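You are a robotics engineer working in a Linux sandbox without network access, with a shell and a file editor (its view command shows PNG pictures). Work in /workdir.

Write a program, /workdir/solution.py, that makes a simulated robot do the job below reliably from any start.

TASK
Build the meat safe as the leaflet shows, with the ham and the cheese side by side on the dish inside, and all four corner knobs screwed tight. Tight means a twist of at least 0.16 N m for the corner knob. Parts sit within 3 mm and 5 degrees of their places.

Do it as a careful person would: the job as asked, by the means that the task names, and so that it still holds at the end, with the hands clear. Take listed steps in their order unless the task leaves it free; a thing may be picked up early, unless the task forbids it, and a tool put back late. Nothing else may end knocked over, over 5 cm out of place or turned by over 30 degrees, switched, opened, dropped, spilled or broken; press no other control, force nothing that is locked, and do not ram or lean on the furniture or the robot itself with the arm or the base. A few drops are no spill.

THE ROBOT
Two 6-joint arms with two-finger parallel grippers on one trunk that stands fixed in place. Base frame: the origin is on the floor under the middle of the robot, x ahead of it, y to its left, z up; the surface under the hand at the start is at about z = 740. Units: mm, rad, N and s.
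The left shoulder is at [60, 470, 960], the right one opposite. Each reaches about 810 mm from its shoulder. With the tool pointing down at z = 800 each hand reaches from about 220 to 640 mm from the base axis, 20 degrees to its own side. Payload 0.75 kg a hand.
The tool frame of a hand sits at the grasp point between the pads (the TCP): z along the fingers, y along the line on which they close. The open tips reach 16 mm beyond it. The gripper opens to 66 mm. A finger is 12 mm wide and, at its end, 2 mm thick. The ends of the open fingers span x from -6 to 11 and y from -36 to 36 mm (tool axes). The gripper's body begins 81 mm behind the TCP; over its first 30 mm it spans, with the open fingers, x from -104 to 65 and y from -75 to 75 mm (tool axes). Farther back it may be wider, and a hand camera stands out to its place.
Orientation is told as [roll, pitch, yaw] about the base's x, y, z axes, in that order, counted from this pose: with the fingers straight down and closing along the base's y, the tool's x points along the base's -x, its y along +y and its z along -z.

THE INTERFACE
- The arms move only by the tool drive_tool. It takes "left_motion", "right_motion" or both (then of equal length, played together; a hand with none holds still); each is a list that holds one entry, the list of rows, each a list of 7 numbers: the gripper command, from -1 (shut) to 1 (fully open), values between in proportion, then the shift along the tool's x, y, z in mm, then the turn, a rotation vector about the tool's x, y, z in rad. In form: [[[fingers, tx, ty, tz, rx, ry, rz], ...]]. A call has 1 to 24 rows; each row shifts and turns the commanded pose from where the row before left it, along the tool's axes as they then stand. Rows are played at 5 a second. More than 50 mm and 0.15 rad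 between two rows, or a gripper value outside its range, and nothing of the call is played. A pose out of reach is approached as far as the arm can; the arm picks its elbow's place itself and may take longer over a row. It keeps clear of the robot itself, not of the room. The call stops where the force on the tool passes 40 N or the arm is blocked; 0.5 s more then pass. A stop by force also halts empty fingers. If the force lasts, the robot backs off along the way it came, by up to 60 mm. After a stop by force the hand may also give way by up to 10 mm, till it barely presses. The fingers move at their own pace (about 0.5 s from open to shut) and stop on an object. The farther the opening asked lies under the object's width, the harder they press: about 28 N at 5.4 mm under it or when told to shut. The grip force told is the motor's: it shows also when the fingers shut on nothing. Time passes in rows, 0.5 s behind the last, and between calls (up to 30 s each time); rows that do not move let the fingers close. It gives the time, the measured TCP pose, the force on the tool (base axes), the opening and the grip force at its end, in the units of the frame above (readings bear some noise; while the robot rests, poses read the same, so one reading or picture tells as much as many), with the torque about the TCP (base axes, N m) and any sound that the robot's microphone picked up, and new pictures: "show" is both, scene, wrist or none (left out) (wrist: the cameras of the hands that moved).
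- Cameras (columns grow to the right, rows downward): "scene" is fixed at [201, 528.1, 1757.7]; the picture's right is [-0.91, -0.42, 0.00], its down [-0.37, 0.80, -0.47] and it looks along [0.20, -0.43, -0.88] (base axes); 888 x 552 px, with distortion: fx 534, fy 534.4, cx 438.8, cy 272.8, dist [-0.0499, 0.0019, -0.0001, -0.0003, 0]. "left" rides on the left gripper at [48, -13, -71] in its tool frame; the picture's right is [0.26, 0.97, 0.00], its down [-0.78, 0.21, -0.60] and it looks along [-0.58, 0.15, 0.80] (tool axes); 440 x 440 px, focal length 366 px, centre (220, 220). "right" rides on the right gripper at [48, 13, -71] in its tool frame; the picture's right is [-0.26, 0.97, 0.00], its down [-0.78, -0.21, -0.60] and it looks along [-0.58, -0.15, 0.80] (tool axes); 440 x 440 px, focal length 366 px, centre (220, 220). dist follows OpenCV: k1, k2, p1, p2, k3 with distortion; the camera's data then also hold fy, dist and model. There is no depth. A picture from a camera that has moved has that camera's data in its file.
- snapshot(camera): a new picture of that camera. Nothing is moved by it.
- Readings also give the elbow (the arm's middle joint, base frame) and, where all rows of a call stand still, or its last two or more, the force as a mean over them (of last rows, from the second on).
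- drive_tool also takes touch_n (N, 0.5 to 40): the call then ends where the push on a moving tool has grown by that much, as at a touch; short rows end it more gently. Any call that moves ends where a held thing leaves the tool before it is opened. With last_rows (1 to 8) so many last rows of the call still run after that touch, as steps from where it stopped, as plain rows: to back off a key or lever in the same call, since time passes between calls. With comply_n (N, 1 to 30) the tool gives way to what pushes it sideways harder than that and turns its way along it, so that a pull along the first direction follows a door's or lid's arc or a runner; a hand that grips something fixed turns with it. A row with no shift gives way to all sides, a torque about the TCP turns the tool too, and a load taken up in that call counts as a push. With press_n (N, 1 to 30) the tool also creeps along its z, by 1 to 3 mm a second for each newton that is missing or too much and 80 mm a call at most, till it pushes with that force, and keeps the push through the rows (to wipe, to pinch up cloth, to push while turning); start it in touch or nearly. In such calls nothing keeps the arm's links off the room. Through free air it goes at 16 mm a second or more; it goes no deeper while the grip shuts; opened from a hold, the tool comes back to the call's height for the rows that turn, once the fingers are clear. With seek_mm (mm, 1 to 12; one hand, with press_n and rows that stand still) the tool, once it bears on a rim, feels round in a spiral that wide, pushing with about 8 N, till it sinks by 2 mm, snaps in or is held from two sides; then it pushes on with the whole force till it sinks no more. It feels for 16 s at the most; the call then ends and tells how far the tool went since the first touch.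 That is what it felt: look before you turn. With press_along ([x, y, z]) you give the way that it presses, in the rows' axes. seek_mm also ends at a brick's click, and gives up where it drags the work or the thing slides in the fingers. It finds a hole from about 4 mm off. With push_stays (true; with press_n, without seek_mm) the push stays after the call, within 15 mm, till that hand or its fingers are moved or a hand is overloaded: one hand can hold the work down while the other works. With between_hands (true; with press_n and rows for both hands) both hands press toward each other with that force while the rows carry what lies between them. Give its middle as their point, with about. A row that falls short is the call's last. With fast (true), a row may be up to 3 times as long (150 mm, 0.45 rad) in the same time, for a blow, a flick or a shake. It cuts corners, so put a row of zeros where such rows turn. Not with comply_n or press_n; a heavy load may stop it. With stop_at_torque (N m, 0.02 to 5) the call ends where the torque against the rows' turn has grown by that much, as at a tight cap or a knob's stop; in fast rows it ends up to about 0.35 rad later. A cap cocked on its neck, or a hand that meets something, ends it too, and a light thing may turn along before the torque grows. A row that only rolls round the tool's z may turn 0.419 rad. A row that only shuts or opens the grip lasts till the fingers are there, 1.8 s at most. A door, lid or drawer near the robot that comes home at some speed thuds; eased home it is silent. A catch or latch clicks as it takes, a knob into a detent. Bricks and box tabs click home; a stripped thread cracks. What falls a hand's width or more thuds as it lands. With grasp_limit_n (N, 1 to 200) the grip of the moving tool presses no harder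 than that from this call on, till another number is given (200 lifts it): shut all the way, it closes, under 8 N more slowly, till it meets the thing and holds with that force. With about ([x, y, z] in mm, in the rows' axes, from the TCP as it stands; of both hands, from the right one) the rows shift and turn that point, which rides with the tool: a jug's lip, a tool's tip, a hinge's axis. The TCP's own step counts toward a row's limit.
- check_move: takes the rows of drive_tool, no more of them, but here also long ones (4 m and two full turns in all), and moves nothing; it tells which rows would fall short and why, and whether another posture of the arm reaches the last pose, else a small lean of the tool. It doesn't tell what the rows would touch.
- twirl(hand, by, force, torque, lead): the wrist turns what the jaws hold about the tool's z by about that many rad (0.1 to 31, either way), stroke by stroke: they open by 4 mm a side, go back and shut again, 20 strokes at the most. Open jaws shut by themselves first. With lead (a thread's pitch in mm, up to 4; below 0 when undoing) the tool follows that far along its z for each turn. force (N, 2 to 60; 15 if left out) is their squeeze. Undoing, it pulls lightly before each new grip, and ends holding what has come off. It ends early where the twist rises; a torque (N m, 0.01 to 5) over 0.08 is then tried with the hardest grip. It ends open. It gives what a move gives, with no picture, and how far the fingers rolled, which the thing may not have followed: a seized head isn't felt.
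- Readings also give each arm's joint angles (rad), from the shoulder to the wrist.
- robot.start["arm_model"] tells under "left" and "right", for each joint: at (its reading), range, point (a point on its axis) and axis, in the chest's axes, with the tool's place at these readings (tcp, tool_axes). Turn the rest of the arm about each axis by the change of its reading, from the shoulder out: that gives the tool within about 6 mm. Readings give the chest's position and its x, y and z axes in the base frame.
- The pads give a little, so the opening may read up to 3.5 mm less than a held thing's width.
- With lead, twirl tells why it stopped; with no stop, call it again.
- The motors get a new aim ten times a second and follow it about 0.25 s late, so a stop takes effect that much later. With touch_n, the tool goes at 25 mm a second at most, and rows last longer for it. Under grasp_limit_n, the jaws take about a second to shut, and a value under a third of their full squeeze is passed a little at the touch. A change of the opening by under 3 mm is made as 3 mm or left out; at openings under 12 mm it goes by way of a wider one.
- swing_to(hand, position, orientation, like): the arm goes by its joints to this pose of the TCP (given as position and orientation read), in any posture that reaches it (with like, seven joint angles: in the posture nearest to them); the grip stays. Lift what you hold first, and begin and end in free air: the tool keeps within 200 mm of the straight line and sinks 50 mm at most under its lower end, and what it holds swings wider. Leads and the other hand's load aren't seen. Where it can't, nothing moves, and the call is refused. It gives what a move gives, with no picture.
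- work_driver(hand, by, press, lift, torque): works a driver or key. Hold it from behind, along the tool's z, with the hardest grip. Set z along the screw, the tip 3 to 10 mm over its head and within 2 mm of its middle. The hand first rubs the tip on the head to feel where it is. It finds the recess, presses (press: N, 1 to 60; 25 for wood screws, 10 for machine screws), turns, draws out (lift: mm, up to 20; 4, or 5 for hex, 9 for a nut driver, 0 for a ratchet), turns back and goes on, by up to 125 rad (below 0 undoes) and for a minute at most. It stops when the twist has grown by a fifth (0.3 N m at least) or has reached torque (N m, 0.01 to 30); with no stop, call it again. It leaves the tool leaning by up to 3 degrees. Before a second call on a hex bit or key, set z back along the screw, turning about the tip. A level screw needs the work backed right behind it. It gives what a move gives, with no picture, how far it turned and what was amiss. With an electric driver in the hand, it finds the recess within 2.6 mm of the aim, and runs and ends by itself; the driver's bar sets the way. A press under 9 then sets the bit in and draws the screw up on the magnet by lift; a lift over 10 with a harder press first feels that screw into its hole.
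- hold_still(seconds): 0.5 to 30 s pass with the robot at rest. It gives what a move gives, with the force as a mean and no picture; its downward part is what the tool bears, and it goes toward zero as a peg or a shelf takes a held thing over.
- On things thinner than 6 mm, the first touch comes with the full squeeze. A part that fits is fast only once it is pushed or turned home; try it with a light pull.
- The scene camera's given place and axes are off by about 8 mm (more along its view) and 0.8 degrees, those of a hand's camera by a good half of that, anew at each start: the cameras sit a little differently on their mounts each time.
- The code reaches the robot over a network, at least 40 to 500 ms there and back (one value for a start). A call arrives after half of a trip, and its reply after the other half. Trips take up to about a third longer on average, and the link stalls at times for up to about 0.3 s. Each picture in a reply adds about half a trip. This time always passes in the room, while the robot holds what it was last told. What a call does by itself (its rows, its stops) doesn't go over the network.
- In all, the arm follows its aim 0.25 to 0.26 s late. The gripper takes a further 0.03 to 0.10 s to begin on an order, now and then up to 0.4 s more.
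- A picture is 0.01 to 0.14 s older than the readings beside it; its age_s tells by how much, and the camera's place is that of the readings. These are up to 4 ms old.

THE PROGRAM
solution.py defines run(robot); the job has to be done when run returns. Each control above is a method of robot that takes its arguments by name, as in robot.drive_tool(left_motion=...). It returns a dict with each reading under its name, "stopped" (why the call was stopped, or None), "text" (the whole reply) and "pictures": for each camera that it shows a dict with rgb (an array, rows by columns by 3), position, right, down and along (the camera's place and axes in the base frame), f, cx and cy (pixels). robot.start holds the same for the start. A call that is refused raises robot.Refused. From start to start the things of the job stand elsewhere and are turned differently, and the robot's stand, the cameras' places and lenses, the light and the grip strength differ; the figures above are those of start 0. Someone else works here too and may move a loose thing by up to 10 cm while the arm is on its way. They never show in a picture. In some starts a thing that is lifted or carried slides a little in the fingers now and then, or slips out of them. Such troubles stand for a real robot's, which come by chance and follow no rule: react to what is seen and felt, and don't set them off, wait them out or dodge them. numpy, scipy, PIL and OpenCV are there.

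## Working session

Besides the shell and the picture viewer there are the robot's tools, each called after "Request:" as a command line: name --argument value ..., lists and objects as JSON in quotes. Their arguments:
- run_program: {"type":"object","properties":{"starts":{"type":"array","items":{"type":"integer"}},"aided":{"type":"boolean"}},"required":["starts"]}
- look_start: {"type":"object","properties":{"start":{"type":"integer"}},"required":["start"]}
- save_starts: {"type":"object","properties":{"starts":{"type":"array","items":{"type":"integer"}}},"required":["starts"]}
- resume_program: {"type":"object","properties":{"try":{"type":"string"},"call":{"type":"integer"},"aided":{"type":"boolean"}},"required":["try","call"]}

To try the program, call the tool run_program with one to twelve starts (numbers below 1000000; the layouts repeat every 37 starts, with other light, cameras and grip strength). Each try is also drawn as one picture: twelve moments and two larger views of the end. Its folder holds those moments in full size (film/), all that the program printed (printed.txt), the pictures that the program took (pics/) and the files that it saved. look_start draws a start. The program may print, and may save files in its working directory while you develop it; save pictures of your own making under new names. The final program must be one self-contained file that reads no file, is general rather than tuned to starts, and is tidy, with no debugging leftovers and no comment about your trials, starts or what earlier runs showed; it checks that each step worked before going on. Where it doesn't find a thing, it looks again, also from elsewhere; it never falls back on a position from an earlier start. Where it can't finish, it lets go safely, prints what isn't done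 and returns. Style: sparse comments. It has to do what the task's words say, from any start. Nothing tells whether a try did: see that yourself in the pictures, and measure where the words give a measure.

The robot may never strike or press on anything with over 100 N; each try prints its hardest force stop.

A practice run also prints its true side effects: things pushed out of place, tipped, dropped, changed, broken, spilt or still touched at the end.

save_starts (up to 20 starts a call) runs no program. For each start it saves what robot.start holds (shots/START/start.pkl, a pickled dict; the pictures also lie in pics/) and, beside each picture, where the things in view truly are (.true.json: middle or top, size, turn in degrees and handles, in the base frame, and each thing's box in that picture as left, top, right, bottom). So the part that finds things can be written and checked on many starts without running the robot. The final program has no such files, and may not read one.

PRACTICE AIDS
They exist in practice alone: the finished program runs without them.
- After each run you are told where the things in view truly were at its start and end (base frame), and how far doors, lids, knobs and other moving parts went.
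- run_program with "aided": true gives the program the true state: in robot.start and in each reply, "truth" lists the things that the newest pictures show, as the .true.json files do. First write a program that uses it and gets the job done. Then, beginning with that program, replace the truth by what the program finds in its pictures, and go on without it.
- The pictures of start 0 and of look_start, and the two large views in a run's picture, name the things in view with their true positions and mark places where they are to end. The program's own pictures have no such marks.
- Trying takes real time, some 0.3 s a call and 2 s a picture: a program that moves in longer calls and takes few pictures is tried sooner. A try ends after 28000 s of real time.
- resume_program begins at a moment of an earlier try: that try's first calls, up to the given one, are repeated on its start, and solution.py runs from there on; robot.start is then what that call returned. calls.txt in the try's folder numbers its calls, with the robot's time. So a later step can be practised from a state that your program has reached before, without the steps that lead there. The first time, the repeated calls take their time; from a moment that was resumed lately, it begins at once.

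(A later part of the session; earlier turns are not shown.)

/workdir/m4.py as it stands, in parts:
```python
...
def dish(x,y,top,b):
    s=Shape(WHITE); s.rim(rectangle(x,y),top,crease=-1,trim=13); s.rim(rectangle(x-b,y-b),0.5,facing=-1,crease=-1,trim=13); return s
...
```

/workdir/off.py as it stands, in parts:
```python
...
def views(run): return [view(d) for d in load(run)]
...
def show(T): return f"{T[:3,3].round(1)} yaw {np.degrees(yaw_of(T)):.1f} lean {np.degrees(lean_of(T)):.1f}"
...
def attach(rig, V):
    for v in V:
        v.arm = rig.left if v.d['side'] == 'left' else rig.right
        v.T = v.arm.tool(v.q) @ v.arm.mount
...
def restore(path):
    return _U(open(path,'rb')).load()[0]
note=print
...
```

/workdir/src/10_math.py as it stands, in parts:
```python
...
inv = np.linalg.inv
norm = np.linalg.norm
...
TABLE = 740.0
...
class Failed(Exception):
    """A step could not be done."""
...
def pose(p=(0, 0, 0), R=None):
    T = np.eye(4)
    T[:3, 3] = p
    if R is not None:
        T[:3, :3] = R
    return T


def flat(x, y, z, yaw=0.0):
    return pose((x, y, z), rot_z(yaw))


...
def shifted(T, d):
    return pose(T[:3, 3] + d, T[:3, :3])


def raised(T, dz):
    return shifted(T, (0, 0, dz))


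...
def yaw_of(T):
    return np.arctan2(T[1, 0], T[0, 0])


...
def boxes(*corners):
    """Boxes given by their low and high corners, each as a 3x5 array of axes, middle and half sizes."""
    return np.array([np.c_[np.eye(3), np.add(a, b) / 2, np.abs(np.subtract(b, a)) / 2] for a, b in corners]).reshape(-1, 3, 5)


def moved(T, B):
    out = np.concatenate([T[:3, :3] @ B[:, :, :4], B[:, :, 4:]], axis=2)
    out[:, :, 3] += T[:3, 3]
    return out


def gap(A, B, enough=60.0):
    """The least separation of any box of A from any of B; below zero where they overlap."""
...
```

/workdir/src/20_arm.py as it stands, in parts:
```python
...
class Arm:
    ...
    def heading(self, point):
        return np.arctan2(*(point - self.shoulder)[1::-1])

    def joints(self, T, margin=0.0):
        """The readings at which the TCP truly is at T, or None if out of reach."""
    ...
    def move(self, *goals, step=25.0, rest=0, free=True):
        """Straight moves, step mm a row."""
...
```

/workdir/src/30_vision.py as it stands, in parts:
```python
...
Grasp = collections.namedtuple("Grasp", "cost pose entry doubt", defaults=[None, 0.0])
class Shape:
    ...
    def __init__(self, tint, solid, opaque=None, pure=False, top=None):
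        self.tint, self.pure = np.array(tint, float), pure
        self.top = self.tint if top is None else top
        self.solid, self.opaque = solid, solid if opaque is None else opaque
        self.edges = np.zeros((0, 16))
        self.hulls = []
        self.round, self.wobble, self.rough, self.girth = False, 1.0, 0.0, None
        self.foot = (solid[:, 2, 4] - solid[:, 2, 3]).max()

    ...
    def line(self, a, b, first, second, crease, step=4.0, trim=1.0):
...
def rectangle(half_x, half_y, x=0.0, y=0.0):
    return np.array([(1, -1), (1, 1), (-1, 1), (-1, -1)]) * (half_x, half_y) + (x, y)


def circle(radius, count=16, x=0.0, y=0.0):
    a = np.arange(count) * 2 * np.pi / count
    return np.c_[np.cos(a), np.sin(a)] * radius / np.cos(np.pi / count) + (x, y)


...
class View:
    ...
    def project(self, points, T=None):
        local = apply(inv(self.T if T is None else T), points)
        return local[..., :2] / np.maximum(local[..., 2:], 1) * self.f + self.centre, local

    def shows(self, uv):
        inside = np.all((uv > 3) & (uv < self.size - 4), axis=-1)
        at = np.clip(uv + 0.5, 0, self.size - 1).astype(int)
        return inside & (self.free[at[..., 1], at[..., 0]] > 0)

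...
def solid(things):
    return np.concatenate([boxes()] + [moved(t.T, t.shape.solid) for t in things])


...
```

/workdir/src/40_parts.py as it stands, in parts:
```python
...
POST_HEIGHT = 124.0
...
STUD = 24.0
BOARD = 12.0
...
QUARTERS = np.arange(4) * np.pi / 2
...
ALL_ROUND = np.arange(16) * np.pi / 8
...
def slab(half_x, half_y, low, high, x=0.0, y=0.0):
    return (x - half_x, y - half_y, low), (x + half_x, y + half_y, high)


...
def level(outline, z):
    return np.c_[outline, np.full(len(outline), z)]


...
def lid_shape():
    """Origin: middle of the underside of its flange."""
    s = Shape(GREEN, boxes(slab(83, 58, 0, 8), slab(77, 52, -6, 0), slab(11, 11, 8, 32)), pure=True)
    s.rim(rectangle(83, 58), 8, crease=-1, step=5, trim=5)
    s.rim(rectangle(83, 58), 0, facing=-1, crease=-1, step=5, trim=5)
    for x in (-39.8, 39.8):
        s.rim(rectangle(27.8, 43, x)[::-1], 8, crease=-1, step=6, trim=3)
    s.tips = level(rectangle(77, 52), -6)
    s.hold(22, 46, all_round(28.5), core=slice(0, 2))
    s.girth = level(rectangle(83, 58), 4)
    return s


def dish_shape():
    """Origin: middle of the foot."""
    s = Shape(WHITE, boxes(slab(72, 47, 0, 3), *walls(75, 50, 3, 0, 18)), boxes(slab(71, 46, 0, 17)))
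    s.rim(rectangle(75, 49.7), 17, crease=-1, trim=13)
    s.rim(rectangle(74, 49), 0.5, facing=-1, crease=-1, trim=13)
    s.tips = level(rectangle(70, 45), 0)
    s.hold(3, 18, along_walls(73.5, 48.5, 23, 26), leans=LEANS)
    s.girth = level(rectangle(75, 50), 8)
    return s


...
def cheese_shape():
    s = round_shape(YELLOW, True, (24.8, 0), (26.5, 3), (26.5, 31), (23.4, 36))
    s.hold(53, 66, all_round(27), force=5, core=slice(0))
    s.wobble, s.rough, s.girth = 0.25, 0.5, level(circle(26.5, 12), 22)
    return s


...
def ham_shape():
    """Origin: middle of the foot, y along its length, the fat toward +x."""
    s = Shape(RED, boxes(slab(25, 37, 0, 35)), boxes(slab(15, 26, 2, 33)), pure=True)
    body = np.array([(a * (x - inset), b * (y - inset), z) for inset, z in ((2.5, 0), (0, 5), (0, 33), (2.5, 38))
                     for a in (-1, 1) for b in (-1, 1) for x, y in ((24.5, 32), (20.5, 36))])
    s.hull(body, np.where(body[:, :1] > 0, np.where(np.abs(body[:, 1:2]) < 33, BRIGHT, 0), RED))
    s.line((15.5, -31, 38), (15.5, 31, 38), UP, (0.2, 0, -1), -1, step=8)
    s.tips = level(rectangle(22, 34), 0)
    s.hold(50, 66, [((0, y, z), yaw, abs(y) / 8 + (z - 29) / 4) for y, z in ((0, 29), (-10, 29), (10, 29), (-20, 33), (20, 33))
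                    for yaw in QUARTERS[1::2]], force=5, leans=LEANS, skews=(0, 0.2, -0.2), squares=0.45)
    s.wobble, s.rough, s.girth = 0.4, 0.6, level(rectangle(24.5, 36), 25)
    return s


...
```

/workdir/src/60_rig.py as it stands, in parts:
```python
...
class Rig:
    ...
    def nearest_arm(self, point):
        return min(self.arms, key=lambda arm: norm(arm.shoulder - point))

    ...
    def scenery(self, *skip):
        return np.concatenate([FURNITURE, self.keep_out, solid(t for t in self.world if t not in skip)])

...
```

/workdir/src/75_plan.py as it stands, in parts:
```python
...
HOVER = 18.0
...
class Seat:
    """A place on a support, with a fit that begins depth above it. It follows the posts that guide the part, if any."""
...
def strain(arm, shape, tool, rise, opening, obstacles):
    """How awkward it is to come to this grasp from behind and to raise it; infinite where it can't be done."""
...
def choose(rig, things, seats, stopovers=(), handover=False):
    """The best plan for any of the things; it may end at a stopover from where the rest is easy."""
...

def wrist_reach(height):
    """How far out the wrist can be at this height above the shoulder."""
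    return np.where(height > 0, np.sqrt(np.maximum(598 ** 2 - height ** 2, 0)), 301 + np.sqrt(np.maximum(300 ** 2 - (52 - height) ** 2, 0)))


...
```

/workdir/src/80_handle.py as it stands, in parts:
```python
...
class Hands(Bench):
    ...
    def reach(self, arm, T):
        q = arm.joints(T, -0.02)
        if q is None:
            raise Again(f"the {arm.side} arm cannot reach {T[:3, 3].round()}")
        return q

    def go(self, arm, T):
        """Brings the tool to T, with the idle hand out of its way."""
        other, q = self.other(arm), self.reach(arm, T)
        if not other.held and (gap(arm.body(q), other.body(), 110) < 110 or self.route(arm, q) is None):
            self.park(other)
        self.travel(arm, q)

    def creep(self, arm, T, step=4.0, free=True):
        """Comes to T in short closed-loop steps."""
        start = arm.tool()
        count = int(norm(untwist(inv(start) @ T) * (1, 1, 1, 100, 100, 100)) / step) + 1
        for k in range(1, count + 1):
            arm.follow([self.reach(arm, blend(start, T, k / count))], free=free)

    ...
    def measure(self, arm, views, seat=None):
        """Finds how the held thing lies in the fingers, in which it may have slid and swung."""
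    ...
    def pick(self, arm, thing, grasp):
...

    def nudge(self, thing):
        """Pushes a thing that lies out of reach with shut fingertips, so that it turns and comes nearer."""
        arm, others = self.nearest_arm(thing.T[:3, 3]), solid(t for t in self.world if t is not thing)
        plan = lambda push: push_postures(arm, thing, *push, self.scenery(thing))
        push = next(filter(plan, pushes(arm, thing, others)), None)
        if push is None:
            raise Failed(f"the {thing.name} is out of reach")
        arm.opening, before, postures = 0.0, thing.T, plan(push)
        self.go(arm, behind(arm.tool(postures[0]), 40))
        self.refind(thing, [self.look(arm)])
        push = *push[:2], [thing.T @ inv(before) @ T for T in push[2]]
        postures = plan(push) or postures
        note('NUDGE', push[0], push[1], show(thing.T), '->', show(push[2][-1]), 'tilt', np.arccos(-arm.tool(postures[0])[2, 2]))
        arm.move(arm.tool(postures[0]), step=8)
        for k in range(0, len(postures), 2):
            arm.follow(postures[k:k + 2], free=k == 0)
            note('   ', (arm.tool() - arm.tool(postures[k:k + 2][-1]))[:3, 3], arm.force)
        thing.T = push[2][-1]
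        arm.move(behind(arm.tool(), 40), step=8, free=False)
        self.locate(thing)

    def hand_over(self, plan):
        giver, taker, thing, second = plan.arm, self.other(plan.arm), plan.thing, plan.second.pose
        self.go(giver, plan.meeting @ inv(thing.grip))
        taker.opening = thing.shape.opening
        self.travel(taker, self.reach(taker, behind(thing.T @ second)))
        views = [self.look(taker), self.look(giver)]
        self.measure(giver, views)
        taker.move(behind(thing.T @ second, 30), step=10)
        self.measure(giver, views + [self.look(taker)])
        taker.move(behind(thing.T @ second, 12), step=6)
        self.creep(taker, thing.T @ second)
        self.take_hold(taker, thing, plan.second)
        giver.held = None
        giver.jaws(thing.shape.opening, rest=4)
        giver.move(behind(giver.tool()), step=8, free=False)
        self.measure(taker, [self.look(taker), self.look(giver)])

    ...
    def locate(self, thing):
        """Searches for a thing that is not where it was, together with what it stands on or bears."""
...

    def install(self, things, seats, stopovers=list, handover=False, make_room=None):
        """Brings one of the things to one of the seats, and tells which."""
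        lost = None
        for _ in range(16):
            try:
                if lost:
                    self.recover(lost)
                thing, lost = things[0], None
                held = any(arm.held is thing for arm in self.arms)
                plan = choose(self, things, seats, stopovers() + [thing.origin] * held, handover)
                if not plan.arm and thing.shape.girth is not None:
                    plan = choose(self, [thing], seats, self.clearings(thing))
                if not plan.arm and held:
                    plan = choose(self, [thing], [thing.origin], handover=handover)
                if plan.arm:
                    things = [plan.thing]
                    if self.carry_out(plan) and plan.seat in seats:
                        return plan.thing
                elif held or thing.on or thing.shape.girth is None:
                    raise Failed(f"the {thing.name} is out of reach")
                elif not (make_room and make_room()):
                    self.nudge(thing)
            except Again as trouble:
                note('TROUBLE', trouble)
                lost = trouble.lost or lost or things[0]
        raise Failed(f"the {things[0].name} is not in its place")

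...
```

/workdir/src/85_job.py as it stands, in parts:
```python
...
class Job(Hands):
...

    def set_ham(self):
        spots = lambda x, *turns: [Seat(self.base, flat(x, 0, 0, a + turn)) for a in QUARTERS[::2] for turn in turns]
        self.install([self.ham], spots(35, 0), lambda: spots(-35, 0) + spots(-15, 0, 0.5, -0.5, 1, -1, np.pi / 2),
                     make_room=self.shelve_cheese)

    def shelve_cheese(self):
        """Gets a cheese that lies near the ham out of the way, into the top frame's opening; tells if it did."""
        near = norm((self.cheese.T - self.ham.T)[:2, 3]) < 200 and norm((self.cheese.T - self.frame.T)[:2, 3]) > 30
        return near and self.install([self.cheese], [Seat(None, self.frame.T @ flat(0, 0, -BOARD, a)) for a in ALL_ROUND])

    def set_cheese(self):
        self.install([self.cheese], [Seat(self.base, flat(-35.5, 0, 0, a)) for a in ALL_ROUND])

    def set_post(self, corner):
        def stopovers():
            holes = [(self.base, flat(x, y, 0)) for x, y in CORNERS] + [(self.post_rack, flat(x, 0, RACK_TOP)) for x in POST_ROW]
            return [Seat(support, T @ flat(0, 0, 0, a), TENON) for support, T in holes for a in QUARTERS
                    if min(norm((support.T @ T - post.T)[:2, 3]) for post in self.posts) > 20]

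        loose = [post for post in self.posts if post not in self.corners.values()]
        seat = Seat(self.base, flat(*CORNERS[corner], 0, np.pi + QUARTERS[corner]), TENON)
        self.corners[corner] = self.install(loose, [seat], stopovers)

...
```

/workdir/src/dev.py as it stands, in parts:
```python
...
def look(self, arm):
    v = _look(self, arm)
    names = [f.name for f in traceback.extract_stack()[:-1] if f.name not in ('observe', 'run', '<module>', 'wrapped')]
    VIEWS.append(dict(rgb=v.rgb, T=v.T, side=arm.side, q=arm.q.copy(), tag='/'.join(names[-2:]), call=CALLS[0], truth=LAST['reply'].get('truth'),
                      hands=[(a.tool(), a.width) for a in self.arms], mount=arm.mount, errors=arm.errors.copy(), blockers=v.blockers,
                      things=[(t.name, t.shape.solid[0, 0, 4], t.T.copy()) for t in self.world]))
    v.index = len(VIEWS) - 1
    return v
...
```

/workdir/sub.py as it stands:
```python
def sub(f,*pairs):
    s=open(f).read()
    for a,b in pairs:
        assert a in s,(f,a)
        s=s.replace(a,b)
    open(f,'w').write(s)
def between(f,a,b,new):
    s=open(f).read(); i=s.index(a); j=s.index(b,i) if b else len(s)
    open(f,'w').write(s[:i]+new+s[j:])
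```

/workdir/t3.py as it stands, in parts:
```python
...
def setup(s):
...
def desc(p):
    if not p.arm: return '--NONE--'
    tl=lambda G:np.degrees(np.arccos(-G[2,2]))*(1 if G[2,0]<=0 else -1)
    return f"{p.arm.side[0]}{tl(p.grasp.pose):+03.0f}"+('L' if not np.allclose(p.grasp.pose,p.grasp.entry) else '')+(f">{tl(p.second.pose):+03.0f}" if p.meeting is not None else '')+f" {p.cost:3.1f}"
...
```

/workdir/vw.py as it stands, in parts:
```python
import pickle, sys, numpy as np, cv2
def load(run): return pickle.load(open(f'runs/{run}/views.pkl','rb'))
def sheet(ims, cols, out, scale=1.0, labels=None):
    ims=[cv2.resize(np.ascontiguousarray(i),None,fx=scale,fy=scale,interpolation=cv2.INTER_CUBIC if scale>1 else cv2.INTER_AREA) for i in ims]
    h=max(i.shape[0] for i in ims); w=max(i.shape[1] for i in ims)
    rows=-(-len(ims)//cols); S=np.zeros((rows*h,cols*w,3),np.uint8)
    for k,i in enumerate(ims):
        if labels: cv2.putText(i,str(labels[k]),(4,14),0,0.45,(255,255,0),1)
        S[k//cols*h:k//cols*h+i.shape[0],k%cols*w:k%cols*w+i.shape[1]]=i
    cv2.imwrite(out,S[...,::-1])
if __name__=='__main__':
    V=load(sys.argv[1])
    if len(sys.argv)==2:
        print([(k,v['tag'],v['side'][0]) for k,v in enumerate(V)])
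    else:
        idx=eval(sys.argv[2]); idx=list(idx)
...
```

Request:
resume_program --try "030_start17" --call 222 --aided true

```text
start 17: the program ran to its end; ended at 607 s after 121 calls; force stops 0; side effects: none; picture: runs/041_start17/film.png
truly, at the start (base frame, mm): safe base middle [431.0, 105.0, 754.0], turned -83.0 degrees; larder dish middle [629.0, 106.0, 749.0], turned -87.0 degrees; piece of ham middle [662.0, -39.0, 759.0], turned 16.0 degrees; small cheese middle [571.0, -80.0, 758.0], turned -86.0 degrees; corner post middle [455.0, 300.0, 829.0], turned -87.0 degrees; corner post middle [515.0, 303.0, 829.0], turned -177.0 degrees; corner post middle [575.0, 306.0, 829.0], turned -87.0 degrees; corner post middle [635.0, 309.0, 829.0], turned 3.0 degrees; long mesh panel middle [491.0, 538.0, 810.0], turned -4.0 degrees; short mesh panel middle [488.0, 490.0, 810.0], turned -4.0 degrees; long mesh panel middle [484.0, 442.0, 810.0], turned -4.0 degrees; short mesh panel middle [480.0, 394.0, 810.0], turned -4.0 degrees; top frame middle [422.0, -167.0, 746.0], turned -96.0 degrees; mesh lid middle [708.0, -283.0, 759.0], turned -110.0 degrees; corner knob middle [440.0, -382.0, 750.0], turned 160.0 degrees; corner knob middle [411.0, -457.0, 750.0], turned -32.0 degrees
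truly, at the end (base frame, mm): safe base middle [431.0, 105.0, 754.0], turned -84.0 degrees; larder dish middle [430.0, 105.0, 774.0], turned 96.0 degrees; piece of ham middle [664.0, -15.0, 759.0], turned 6.0 degrees; small cheese middle [423.0, -166.0, 758.0], turned -27.0 degrees; corner post middle [455.0, 300.0, 829.0], turned -87.0 degrees; corner post middle [515.0, 303.0, 829.0], turned -177.0 degrees; corner post middle [575.0, 306.0, 829.0], turned -87.0 degrees; corner post middle [635.0, 309.0, 829.0], turned 3.0 degrees; long mesh panel middle [491.0, 538.0, 810.0], turned -4.0 degrees; short mesh panel middle [488.0, 490.0, 810.0], turned -4.0 degrees; long mesh panel middle [484.0, 442.0, 810.0], turned -4.0 degrees; short mesh panel middle [480.0, 394.0, 810.0], turned -4.0 degrees; top frame middle [422.0, -167.0, 746.0], turned -96.0 degrees; mesh lid middle [708.0, -283.0, 759.0], turned -110.0 degrees; corner knob middle [440.0, -382.0, 750.0], turned 160.0 degrees; corner knob middle [411.0, -457.0, 750.0], turned -32.0 degrees
```

```bash
cd /workdir && grep -v "study\|try " runs/041_start17/log.txt | cut -c1-180 | head -90
```

```text
PLAN cheese right 0.5 tilt 28 [ 0.  0. 27.]   to [ 426.96 -163.68  740.01] call 223
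   refind cheese [0] share 0.96 of 48 moved [-0.88  0.35  0.99  0.    0.    0.08]
   refind cheese [0, 1] share 0.88 of 48 moved [ 0.21 -0.08  0.2   0.    0.   -0.75]
   refind cheese [0, 1, 2] share 0.83 of 47 moved [ 0.14  0.05 -0.02  0.    0.   -1.63]
   shut 53.8 miss [-1.49  0.11  1.96  0.08 -0.07  0.52]
   STOP 243 drive_tool stopped in row 7 (right hand): the held thing left the tool; the commanded pose is now the measured one
TROUBLE right arm stopped: stopped in row 7 (right hand): the held thing left the tool; the commanded pose is now the measured one
   find cheese 0 0 [ 434.8 -163.4  740. ] yaw 100.4 lean 0.0
   find cheese 1 0 [ 434.8 -163.4  740. ] yaw 100.4 lean 0.0
   find cheese 2 0.86 [ 445.7 -163.9  740. ] yaw 104.2 lean 0.0
   located cheese [ 445.7 -163.9  740. ] yaw 104.2 lean 0.0
PLAN cheese right 0.0 tilt 0 [ 0.  0. 27.]   to [ 426.96 -163.68  740.01] call 250
   refind cheese [6] share 0.62 of 48 moved [ 1.99  1.17 -0.13 -0.   -0.    1.5 ]
   refind cheese [6, 7] share 0.83 of 48 moved [-0.06 -0.13  0.04 -0.   -0.    3.06]
   refind cheese [6, 7, 8] share 0.96 of 48 moved [ 0.11  0.3  -0.23 -0.   -0.    1.82]
   shut 53.3 miss [ 0.44 -1.93 -0.36  0.35  0.05 -0.25]
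   sits? across 0.6 up 0.1 turn 0.4
   sits? across 1.3 up 0.8 turn 0.6
CHECKPOINT shelved call 286 cpu 13
   refind ham [17] share 0.76 of 50 moved [ 1.55  0.05  0.08 -0.    0.   -0.42]
NUDGE [-12.5 -36.   25. ] [ 0. -1.  0.] [669.7 -35.5 740.1] yaw 15.8 lean 0.0 -> [656.5  -8.8 740.1] yaw -11.0 lean 0.0 tilt 0.7350000000000003
      tip [-10.21 -49.71  27.49] [{'yaw': 16.0}] 18
    [ 1.23 -0.54  2.36] [-7.7 -4.1  1.2]
      tip [ -9.17 -42.61  27.11] [{'yaw': 16.0}] 19
    [1.83 0.82 1.96] [-0.3 -0.8  1. ]
      tip [-13.68 -38.59  26.52] [{'yaw': 15.0}] 20
    [ 1.29 -0.01  1.38] [-4.5 -2.2  0.4]
      tip [-16.83 -35.47  22.65] [{'yaw': 14.0}] 21
    [ 1.94 -1.45 -2.42] [ 0.  -0.2 -0.3]
      tip [-20.97 -30.1   20.93] [{'yaw': 11.0}] 22
    [ 0.9  -1.41 -4.12] [ 7.7  3.2 -3.2]
      tip [-25.44 -25.78  18.94] [{'yaw': 8.0}] 23
    [-0.53 -2.76 -6.15] [ 8.6  5.3 -2.3]
      tip [-26.55 -18.62  25.55] [{'yaw': 10.0}] 24
    [ 0.23 -0.68  0.42] [-6.1 -4.6  2.2]
      tip [-27.74 -11.25  26.27] [{'yaw': 10.0}] 25
    [0.56 1.35 1.11] [1.5 1.2 0.6]
      tip [-31.25  -6.84  22.82] [{'yaw': 10.0}] 26
    [-0.7  -0.2  -2.23] [-4.4 -2.8  0. ]
      tip [-27.57  -3.34  32.47] [{'yaw': 10.0}] 27
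    [3.22 1.61 7.31] [-3.8 -2.3  0.3]
   find ham 0 0 [656.5  -8.8 740.1] yaw -11.0 lean 0.0
   find ham 1 0 [656.5  -8.8 740.1] yaw -11.0 lean 0.0
   find ham 2 0.82 [670.5 -21.6 740. ] yaw 9.1 lean 0.0
   located ham [670.5 -21.6 740. ] yaw 9.1 lean 0.0
   refind ham [30] share 0.74 of 46 moved [-0.41  1.52 -0.34 -0.   -0.    0.88]
NUDGE [-12.5 -36.   25. ] [ 0. -1.  0.] [669.8 -20.2 739.7] yaw 10.0 lean 0.0 -> [660.9  -0.2 739.7] yaw -9.6 lean 0.0 tilt 0.7800000000000004
      tip [-12.6  -45.98  20.41] [{'yaw': 10.0}] 31
    [-0.32 -0.37 -4.22] [ 7.4  3.8 -3.2]
      tip [-13.45 -40.29  20.16] [{'yaw': 10.0}] 32
    [-1.   -0.76 -4.42] [ 7.9  3.2 -3.5]
      tip [-16.99 -38.76  19.61] [{'yaw': 10.0}] 33
    [-0.35 -3.61 -4.98] [ 2.   0.5 -2.3]
      tip [-21.33 -34.77  18.02] [{'yaw': 7.0}] 34
    [-1.01 -4.43 -6.52] [ 7.4  3.2 -2.2]
      tip [-24.31 -30.21  17.78] [{'yaw': 4.0}] 35
    [-0.79 -4.82 -6.83] [ 6.9  3.7 -3.3]
      tip [-28.08 -23.37  19.87] [{'yaw': 6.0}] 36
    [-1.9  -3.29 -4.74] [-4.2 -2.8  0.2]
      tip [-30.4  -16.09  21.36] [{'yaw': 6.0}] 37
    [-1.98 -1.27 -3.24] [ 0.1 -0.6 -0.2]
      tip [-31.09 -13.34  22.44] [{'yaw': 6.0}] 38
    [-1.55 -1.12 -2.15] [-5.3 -3.5  0.9]
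   find ham 0 0 [660.9  -0.2 739.7] yaw -9.6 lean 0.0
   find ham 1 0 [660.9  -0.2 739.7] yaw -9.6 lean 0.0
   find ham 2 0.86 [670.9 -11.5 739.6] yaw 4.7 lean 0.0
   located ham [670.9 -11.5 739.6] yaw 4.7 lean 0.0
```

```bash
cd /workdir && cp -r src src_bak6 && python3 - <<'E'
from sub import *
between('src/75_plan.py', '\n\ndef wrist_reach', None, '''

def rake_plan(rig, arm, hoop, thing):
    """A grasp on the hoop and its poses on the table for drawing the thing toward the arm: round it, drawn back, at rest."""
    shape, obstacles, best = hoop.shape, rig.scenery(hoop, thing), (np.inf, None, None)
    others, whole = solid(t for t in rig.world if t not in (thing, hoop)), boxes(slab(115, 90, -BOARD, 0))
    picks = [(0.0, Grasp(0.0, inv(hoop.grip)))] if arm.held else \\
        [(g.cost + strain(arm, shape, hoop.T @ g.pose, shape.rise, shape.opening, obstacles), g) for g in shape.grasps]
    for length, aside, turn in itertools.product((120, 90, 60), (0, 0.25, -0.25, 0.5, -0.5), QUARTERS[::2]):
        middle = flat(*thing.T[:2, 3], TABLE + BOARD, arm.heading(thing.T[:3, 3]) + aside)
        way = [middle @ flat(-far, 0, 0, turn) for far in (20, length + 40, length)]
        if all(gap(moved(T, whole), others) > 8 for T in way):
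            for cost, grasp in picks:
                cost += (120 - length * np.cos(aside)) / 10
                for T, rise in zip(way, (60, 0, HOVER)):
                    cost += strain(arm, shape, T @ grasp.pose, rise, shape.opening, obstacles) if cost < best[0] else 0
                if cost < best[0] and arm.line(arm.joints(way[0] @ grasp.pose), way[1] @ grasp.pose, 5):
                    best = cost, grasp, way
    return best[1:]
''')
between('src/80_handle.py', '    def nudge(', '    def hand_over(', '''    def rake(self, thing):
        """Lowers the top frame round a thing that lies out of reach, and draws the thing nearer with it."""
        arm, frame = self.nearest_arm(thing.T[:3, 3]), self.frame
        grasp, way = rake_plan(self, arm, frame, thing)
        if grasp is None:
            raise Failed(f"the {thing.name} is out of reach")
        note('RAKE', grasp.pose[:3, 3], 'tilt', np.arccos(-grasp.pose[2, 2]), *map(show, way))
        if not arm.held:
            self.pick(arm, frame, grasp)
        tool = lambda T, height: raised(T, height) @ inv(frame.grip)
        self.go(arm, tool(way[0], 55))
        self.measure(arm, [self.look(arm)])
        arm.move(tool(way[0], 48))
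        self.creep(arm, tool(way[0], 8), 8)
        thing.T = shifted(thing.T, np.r_[(way[2] - thing.T)[:2, 3], 0])
        arm.move(tool(way[1], 8), tool(way[2], 8), step=5, free=False)
        self.install([frame], [Seat(None, way[2])])
        self.locate(thing)

''')
sub('src/80_handle.py', ("handover=False, make_room=None):\n        \"\"\"Brings one of the things to one of the seats, and tells which.\"\"\"", "handover=False, fetch=None):\n        \"\"\"Brings one of the things to one of the seats, and tells which; fetch helps where it is out of reach.\"\"\""),
 ("if not plan.arm and thing.shape.girth is not None:", "if not plan.arm and thing not in self.posts + self.panels:"),
 ("""                elif held or thing.on or thing.shape.girth is None:
                    raise Failed(f"the {thing.name} is out of reach")
                elif not (make_room and make_room()):
                    self.nudge(thing)
""", """                elif fetch and not held and not thing.on:
                    fetch(thing)
                else:
                    raise Failed(f"the {thing.name} is out of reach")
"""))
between('src/85_job.py', '    def set_ham(', '    def set_post(', '''    def set_ham(self):
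        spots = lambda x, *turns: [Seat(self.base, flat(x, 0, 0, a + turn)) for a in QUARTERS[::2] for turn in turns]
        self.install([self.ham], spots(35, 0), lambda: spots(-35, 0) + spots(-15, 0, 0.5, -0.5, 1, -1, np.pi / 2), fetch=self.fetch_ham)

    def fetch_ham(self, ham):
        """Gets the cheese out of the way if it lies near; else rakes the ham in."""
        if norm((self.cheese.T - ham.T)[:2, 3]) > 300:
            return self.rake(ham)
        spots = [flat(*self.base.T[:2, 3] + (x, y), TABLE) for x in range(-100, 101, 40) for y in range(-440, -601, -40)]
        spot = max(spots, key=lambda T: gap(moved(T, self.cheese.shape.solid), solid(self.world)))
        self.install([self.cheese], [Seat(None, spot @ flat(0, 0, 0, a)) for a in ALL_ROUND], fetch=self.rake)

    def set_cheese(self):
        self.install([self.cheese], [Seat(self.base, flat(-35.5, 0, 0, a)) for a in ALL_ROUND], fetch=self.rake)

''')
sub('src/30_vision.py', ("self.round, self.wobble, self.rough, self.girth = False, 1.0, 0.0, None", "self.round, self.wobble, self.rough = False, 1.0, 0.0"))
sub('src/40_parts.py', ("    s.girth = level(rectangle(83, 58), 4)\n", ""), ("    s.girth = level(rectangle(75, 50), 8)\n", ""),
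 ("s.wobble, s.rough, s.girth = 0.25, 0.5, level(circle(26.5, 12), 22)", "s.wobble, s.rough = 0.25, 0.5"),
 ("s.wobble, s.rough, s.girth = 0.4, 0.6, level(rectangle(24.5, 36), 25)", "s.wobble, s.rough = 0.4, 0.6"))
E
grep -n girth src/*.py; cat t3.py
cat > e8.py <<'E'
from off import *
from t3 import setup, desc
import time
def ham(j):
    j.dish.T = j.base.T @ flat(0, 0, -3); j.dish.on = j.base
    spots = [flat(*j.base.T[:2, 3] + (x, y), TABLE) for x in range(-100, 101, 40) for y in range(-440, -601, -40)]
    j.cheese.T = max(spots, key=lambda T: gap(moved(T, j.cheese.shape.solid), solid(j.world)))
    spots = lambda x, *turns: [Seat(j.base, flat(x, 0, 0, a + turn)) for a in QUARTERS[::2] for turn in turns]
    print('ham', show(j.ham.T), round(norm((j.ham.T[:3, 3] - j.right.shoulder)[:2])), 'cheese', j.cheese.T[:2, 3], flush=True)
    t0 = time.time(); g, way = rake_plan(j, j.nearest_arm(j.ham.T[:3, 3]), j.frame, j.ham)
    if g is None: print('   no rake'); return
    print('   rake', g.pose[:3, 3], 'tilt %.2f' % np.arccos(-g.pose[2, 2]), show(way[0]), show(way[2]), round(time.time() - t0))
    j.frame.T = way[2]; j.ham.T = flat(*way[2][:2, 3], TABLE, yaw_of(way[2]))
    p = choose(j, [j.ham], spots(35, 0), spots(-35, 0) + spots(-15, 0, 0.5, -0.5, 1, -1, np.pi / 2)); print('   ham', desc(p) if p.arm else None)
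    j.world.remove(j.ham)
    p = choose(j, [j.frame], [Seat(j.base, flat(0, 0, POST_HEIGHT + BOARD, a), STUD) for a in QUARTERS[::2]]); print('   frame', desc(p) if p.arm else None)
for s, d in eval(sys.argv[1]):
    j = setup(s); j.ham.T = shifted(j.ham.T, (d * .8, d * .6, 0)); ham(j)
E
(python3 e8.py "(31,0),(31,40),(7,60),(3,100)" > /tmp/h.txt 2>&1 &) ; time python3 e8.py "(17,0),(17,20),(17,50),(26,80)"; sleep 5; cat /tmp/h.txt
```

```text
src/dev.py:57:        t.__dict__.setdefault('doubt', 0.0); t.__dict__.setdefault('origin', None); t.shape.__dict__.setdefault('girth', None); t.shape.__dict__.setdefault('rough', 0.0); t.shape.grasps = [Grasp(*g) for g in getattr(t.shape, 'grasps', [])]
from off import *
from lay import things
import time
def setup(s):
    j=Job(FakeRobot(s)); T=things(s); g=lambda n:[t for t in T if n in t['name']]
    P=lambda t,z:flat(t['centre'][0],t['centre'][1],z,rad(t['yaw']))
    j.base.T=P(g('safe base')[0],768.6)
    if j.base.T[1,0]<0: j.base.T=j.base.T@flat(0,0,0,np.pi)
    j.world=[j.base]
    for th,n,z in ((j.dish,'dish',740),(j.ham,'ham',740),(j.cheese,'cheese',740),(j.frame,'frame',752),(j.lid,'lid',746)):
        th.T=P(g(n)[0],z); j.world.append(th)
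    posts=sorted(g('corner post'),key=lambda t:t['centre'][0])
    for th,t in zip(j.posts,posts): th.T=P(t,762); j.world.append(th)
    pn=sorted(g('panel'),key=lambda t:t['centre'][1])
    for th,t in zip(j.panels,pn): th.T=P(t,748); j.world.append(th)
    d=j.posts[-1].T[:3,3]-j.posts[0].T[:3,3]
    j.post_rack.shape=rack_shape(115,25,RACK_TOP); j.post_rack.T=flat(*np.mean([p.T[:2,3] for p in j.posts],0),740,np.arctan2(d[1],d[0]))
    j.panel_rack.T=flat(*np.mean([p.T[:2,3] for p in j.panels],0),740,yaw_of(j.panels[0].T)); j.world+=[j.post_rack,j.panel_rack]
    x,y=j.base.T[:2,3]
    j.keep_out = moved(pose((x+305,y, TABLE), rot_y(-np.pi / 4)), boxes(((0, -215, -200), (400, 215, 0))))
    for arm in j.arms:
        side = np.sign(arm.shoulder[1]); arm.q=arm.joints(hand((290, 430 * side, 1090), -0.2 * side))
    return j
def desc(p):
    if not p.arm: return '--NONE--'
    tl=lambda G:np.degrees(np.arccos(-G[2,2]))*(1 if G[2,0]<=0 else -1)
    return f"{p.arm.side[0]}{tl(p.grasp.pose):+03.0f}"+('L' if not np.allclose(p.grasp.pose,p.grasp.entry) else '')+(f">{tl(p.second.pose):+03.0f}" if p.meeting is not None else '')+f" {p.cost:3.1f}"
def fake_install(j,out):
    def install(things,seats,stopovers=lambda:(),handover=False):
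        txt=''
        for _ in range(3):
            p=choose(j,things,seats,stopovers(),handover); txt+=desc(p); th=p.thing or things[0]
            if not p.arm: txt+=f"{th.name}{[round(norm(th.T[:2,3]-a.shoulder[:2])) for a in j.arms]}y{np.degrees(yaw_of(th.T)):.0f}"
            seat=p.seat or seats[0]; th.T=seat.goal(); th.on=seat.support; things=[th]
            if seat in seats: break
            txt+='+'
        out.append(txt); return th
    j.install=install
if __name__=='__main__':
  for s in eval(sys.argv[1]):
    j=setup(s); t0=time.time(); out=[]; fake_install(j,out)
    j.set_dish(); j.set_ham(); j.set_cheese()
    if len(sys.argv)>2:
        for k in (2,3,1,0): j.set_post(k)
        for k in (3,2,0,1): j.set_panel(k)
        j.set_frame()
    print(f'{s:2d}',j.base.T[:2,3],'|'.join(out),f'{time.time()-t0:.0f}s',flush=True)
ham [662. -39. 740.] yaw 16.0 lean 0.0 740 cheese [ 331. -375.]
   rake [ 28.15 -71.3    7.  ] tilt 0.50 [649.1 -54.3 752. ] yaw -130.1 lean 0.0 [ 584.7 -130.8  752. ] yaw -130.1 lean 0.0 1
   ham r+34L 5.4
   frame r+29 2.2
ham [678. -27. 740.] yaw 16.0 lean 0.0 760 cheese [ 331. -375.]
   rake [ 56.3 -71.3   7. ] tilt 0.50 [665.1 -42.3 752. ] yaw -130.0 lean 0.0 [ 600.8 -118.9  752. ] yaw -130.0 lean 0.0 1
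   ham r+30L 6.4
   frame r+29 2.1
ham [702.  -9. 740.] yaw 16.0 lean 0.0 790 cheese [ 331. -375.]
   no rake
ham [641. -35. 740.] yaw -164.0 lean 0.0 726 cheese [ 279. -390.]
   rake [28.15 71.3   7.  ] tilt 0.50 [625. -47. 752.] yaw -143.2 lean 0.0 [ 544.9 -106.9  752. ] yaw -143.2 lean 0.0 1
   ham r+31L 4.4
   frame r+20 1.7
ham [ 687. -108.  740.] yaw 6.0 lean 0.0 724 cheese [ 361. -449.]
   rake [96.3  15.65  7.  ] tilt 0.35 [ 667.7 -113.4  752. ] yaw -164.3 lean 0.0 [ 571.5 -140.4  752. ] yaw -164.3 lean 0.0 1
   ham r+29 5.0
   frame r+29 2.3
ham [719. -84. 740.] yaw 6.0 lean 0.0 764 cheese [ 361. -449.]
   rake [ 56.3 -71.3   7. ] tilt 0.50 [704.8 -98.1 752. ] yaw -135.3 lean 0.0 [ 633.7 -168.4  752. ] yaw -135.3 lean 0.0 1
   ham r+30L 6.6
   frame r+29 1.8
ham [683. -18. 740.] yaw -7.0 lean 0.0 770 cheese [ 301. -428.]
   rake [ 28.15 -71.3    7.  ] tilt 0.70 [674.4 -36.1 752. ] yaw -115.4 lean 0.0 [ 631.5 -126.4  752. ] yaw -115.4 lean 0.0 1
   ham r+23L 3.3
   frame r+20 1.1
ham [717. -97. 740.] yaw -33.0 lean 0.0 755 cheese [ 287. -518.]
   rake [-56.3  71.3   7. ] tilt 0.50 [ 702.6 -110.9  752. ] yaw 43.9 lean 0.0 [ 630.5 -180.2  752. ] yaw 43.9 lean 0.0 1
   ham r+21L 2.5
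   frame r+20 0.9
real	0m41.184s
user	0m40.666s
sys	0m0.148s
```

```bash
cd /workdir && python3 - <<'E'
import cv2, glob, json
from vw import sheet
ims=[cv2.imread(glob.glob(f'shots/{s}/pics/*scene.png')[0])[...,::-1][40:420,150:750] for s in (17,31,7,26)]
sheet(ims,2,'v/s.png',1.5)
print([t['name'] for t in json.load(open(glob.glob('shots/17/pics/*scene.true.json')[0]))['things']])
E
```

```text
['safe base', 'larder dish', 'piece of ham', 'small cheese', 'corner post', 'corner post', 'corner post', 'corner post', 'long mesh panel', 'short mesh panel', 'long mesh panel', 'short mesh panel', 'top frame', 'mesh lid', 'corner knob', 'corner knob']
```

View /workdir/v/s.png

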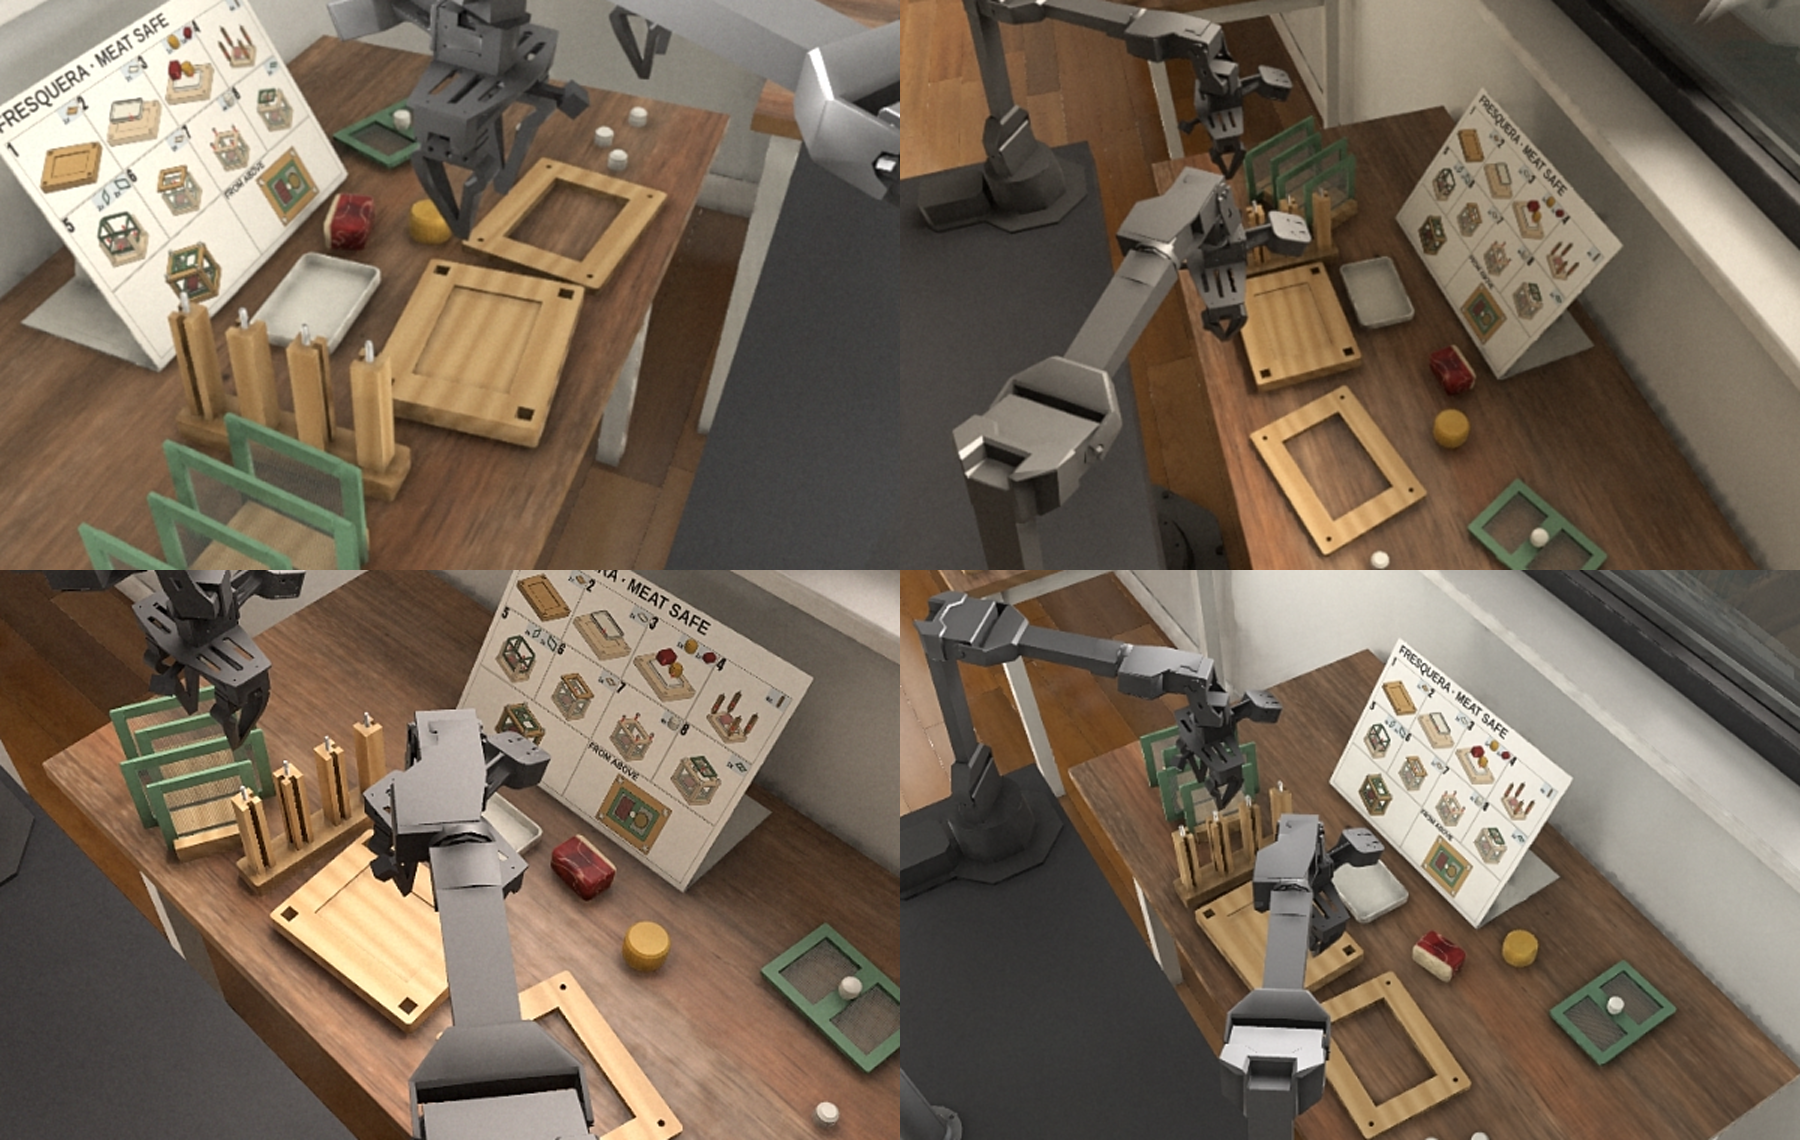

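```bash
cd /workdir && cat > e12.py <<'E'
from off import *
# top-down mosaics of the table plane from the survey's views
out = []
for run in sys.argv[1:]:
    V = views(run); j = restore(f'runs/{run}/ck_survey.pkl'); attach(j, V[:60])
    V = [v for v in V[:60] if 'find' in v.d['tag'] or 'calibrate' in v.d['tag']]
    bx, by = j.base.T[:2, 3]
    xs, ys = np.arange(450, -200, -1.5) + bx, np.arange(350, -750, -1.5) + by
    P = np.stack([*np.meshgrid(xs, ys, indexing='ij'), np.full((len(xs), len(ys)), 740.)], -1)
    best, im = np.full(P.shape[:2], -1.), np.zeros((*P.shape[:2], 3), np.uint8)
    for v in V:
        uv, loc = v.project(P); ok = v.shows(uv) & (loc[..., 2] > 50)
        d = v.T[:3, 3] - P; w = d[..., 2] / norm(d, axis=2) * ok * (d[..., 0] < 0.25 * d[..., 2]) + 0.01 * ok
        m = (w > best) & ok; best[m] = w[m]
        im[m] = cv2.remap(v.rgb, uv.astype(np.float32), None, cv2.INTER_LINEAR)[m]
    for x in (305, -120): cv2.line(im, (0, int((450 - x) / 1.5)), (2000, int((450 - x) / 1.5)), (0, 255, 255), 1)
    for y in (215, -215, -600): cv2.line(im, (int((350 - y) / 1.5), 0), (int((350 - y) / 1.5), 900), (0, 255, 255), 1)
    out.append(im)
sheet(out, 3, 'v/s.png', 0.85, sys.argv[1:])
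E
python3 e12.py 030_start17 036_start10{0,1,2,3,4,6,8,9} 036_start11{0,1,2}
```

```text
(no output)
```

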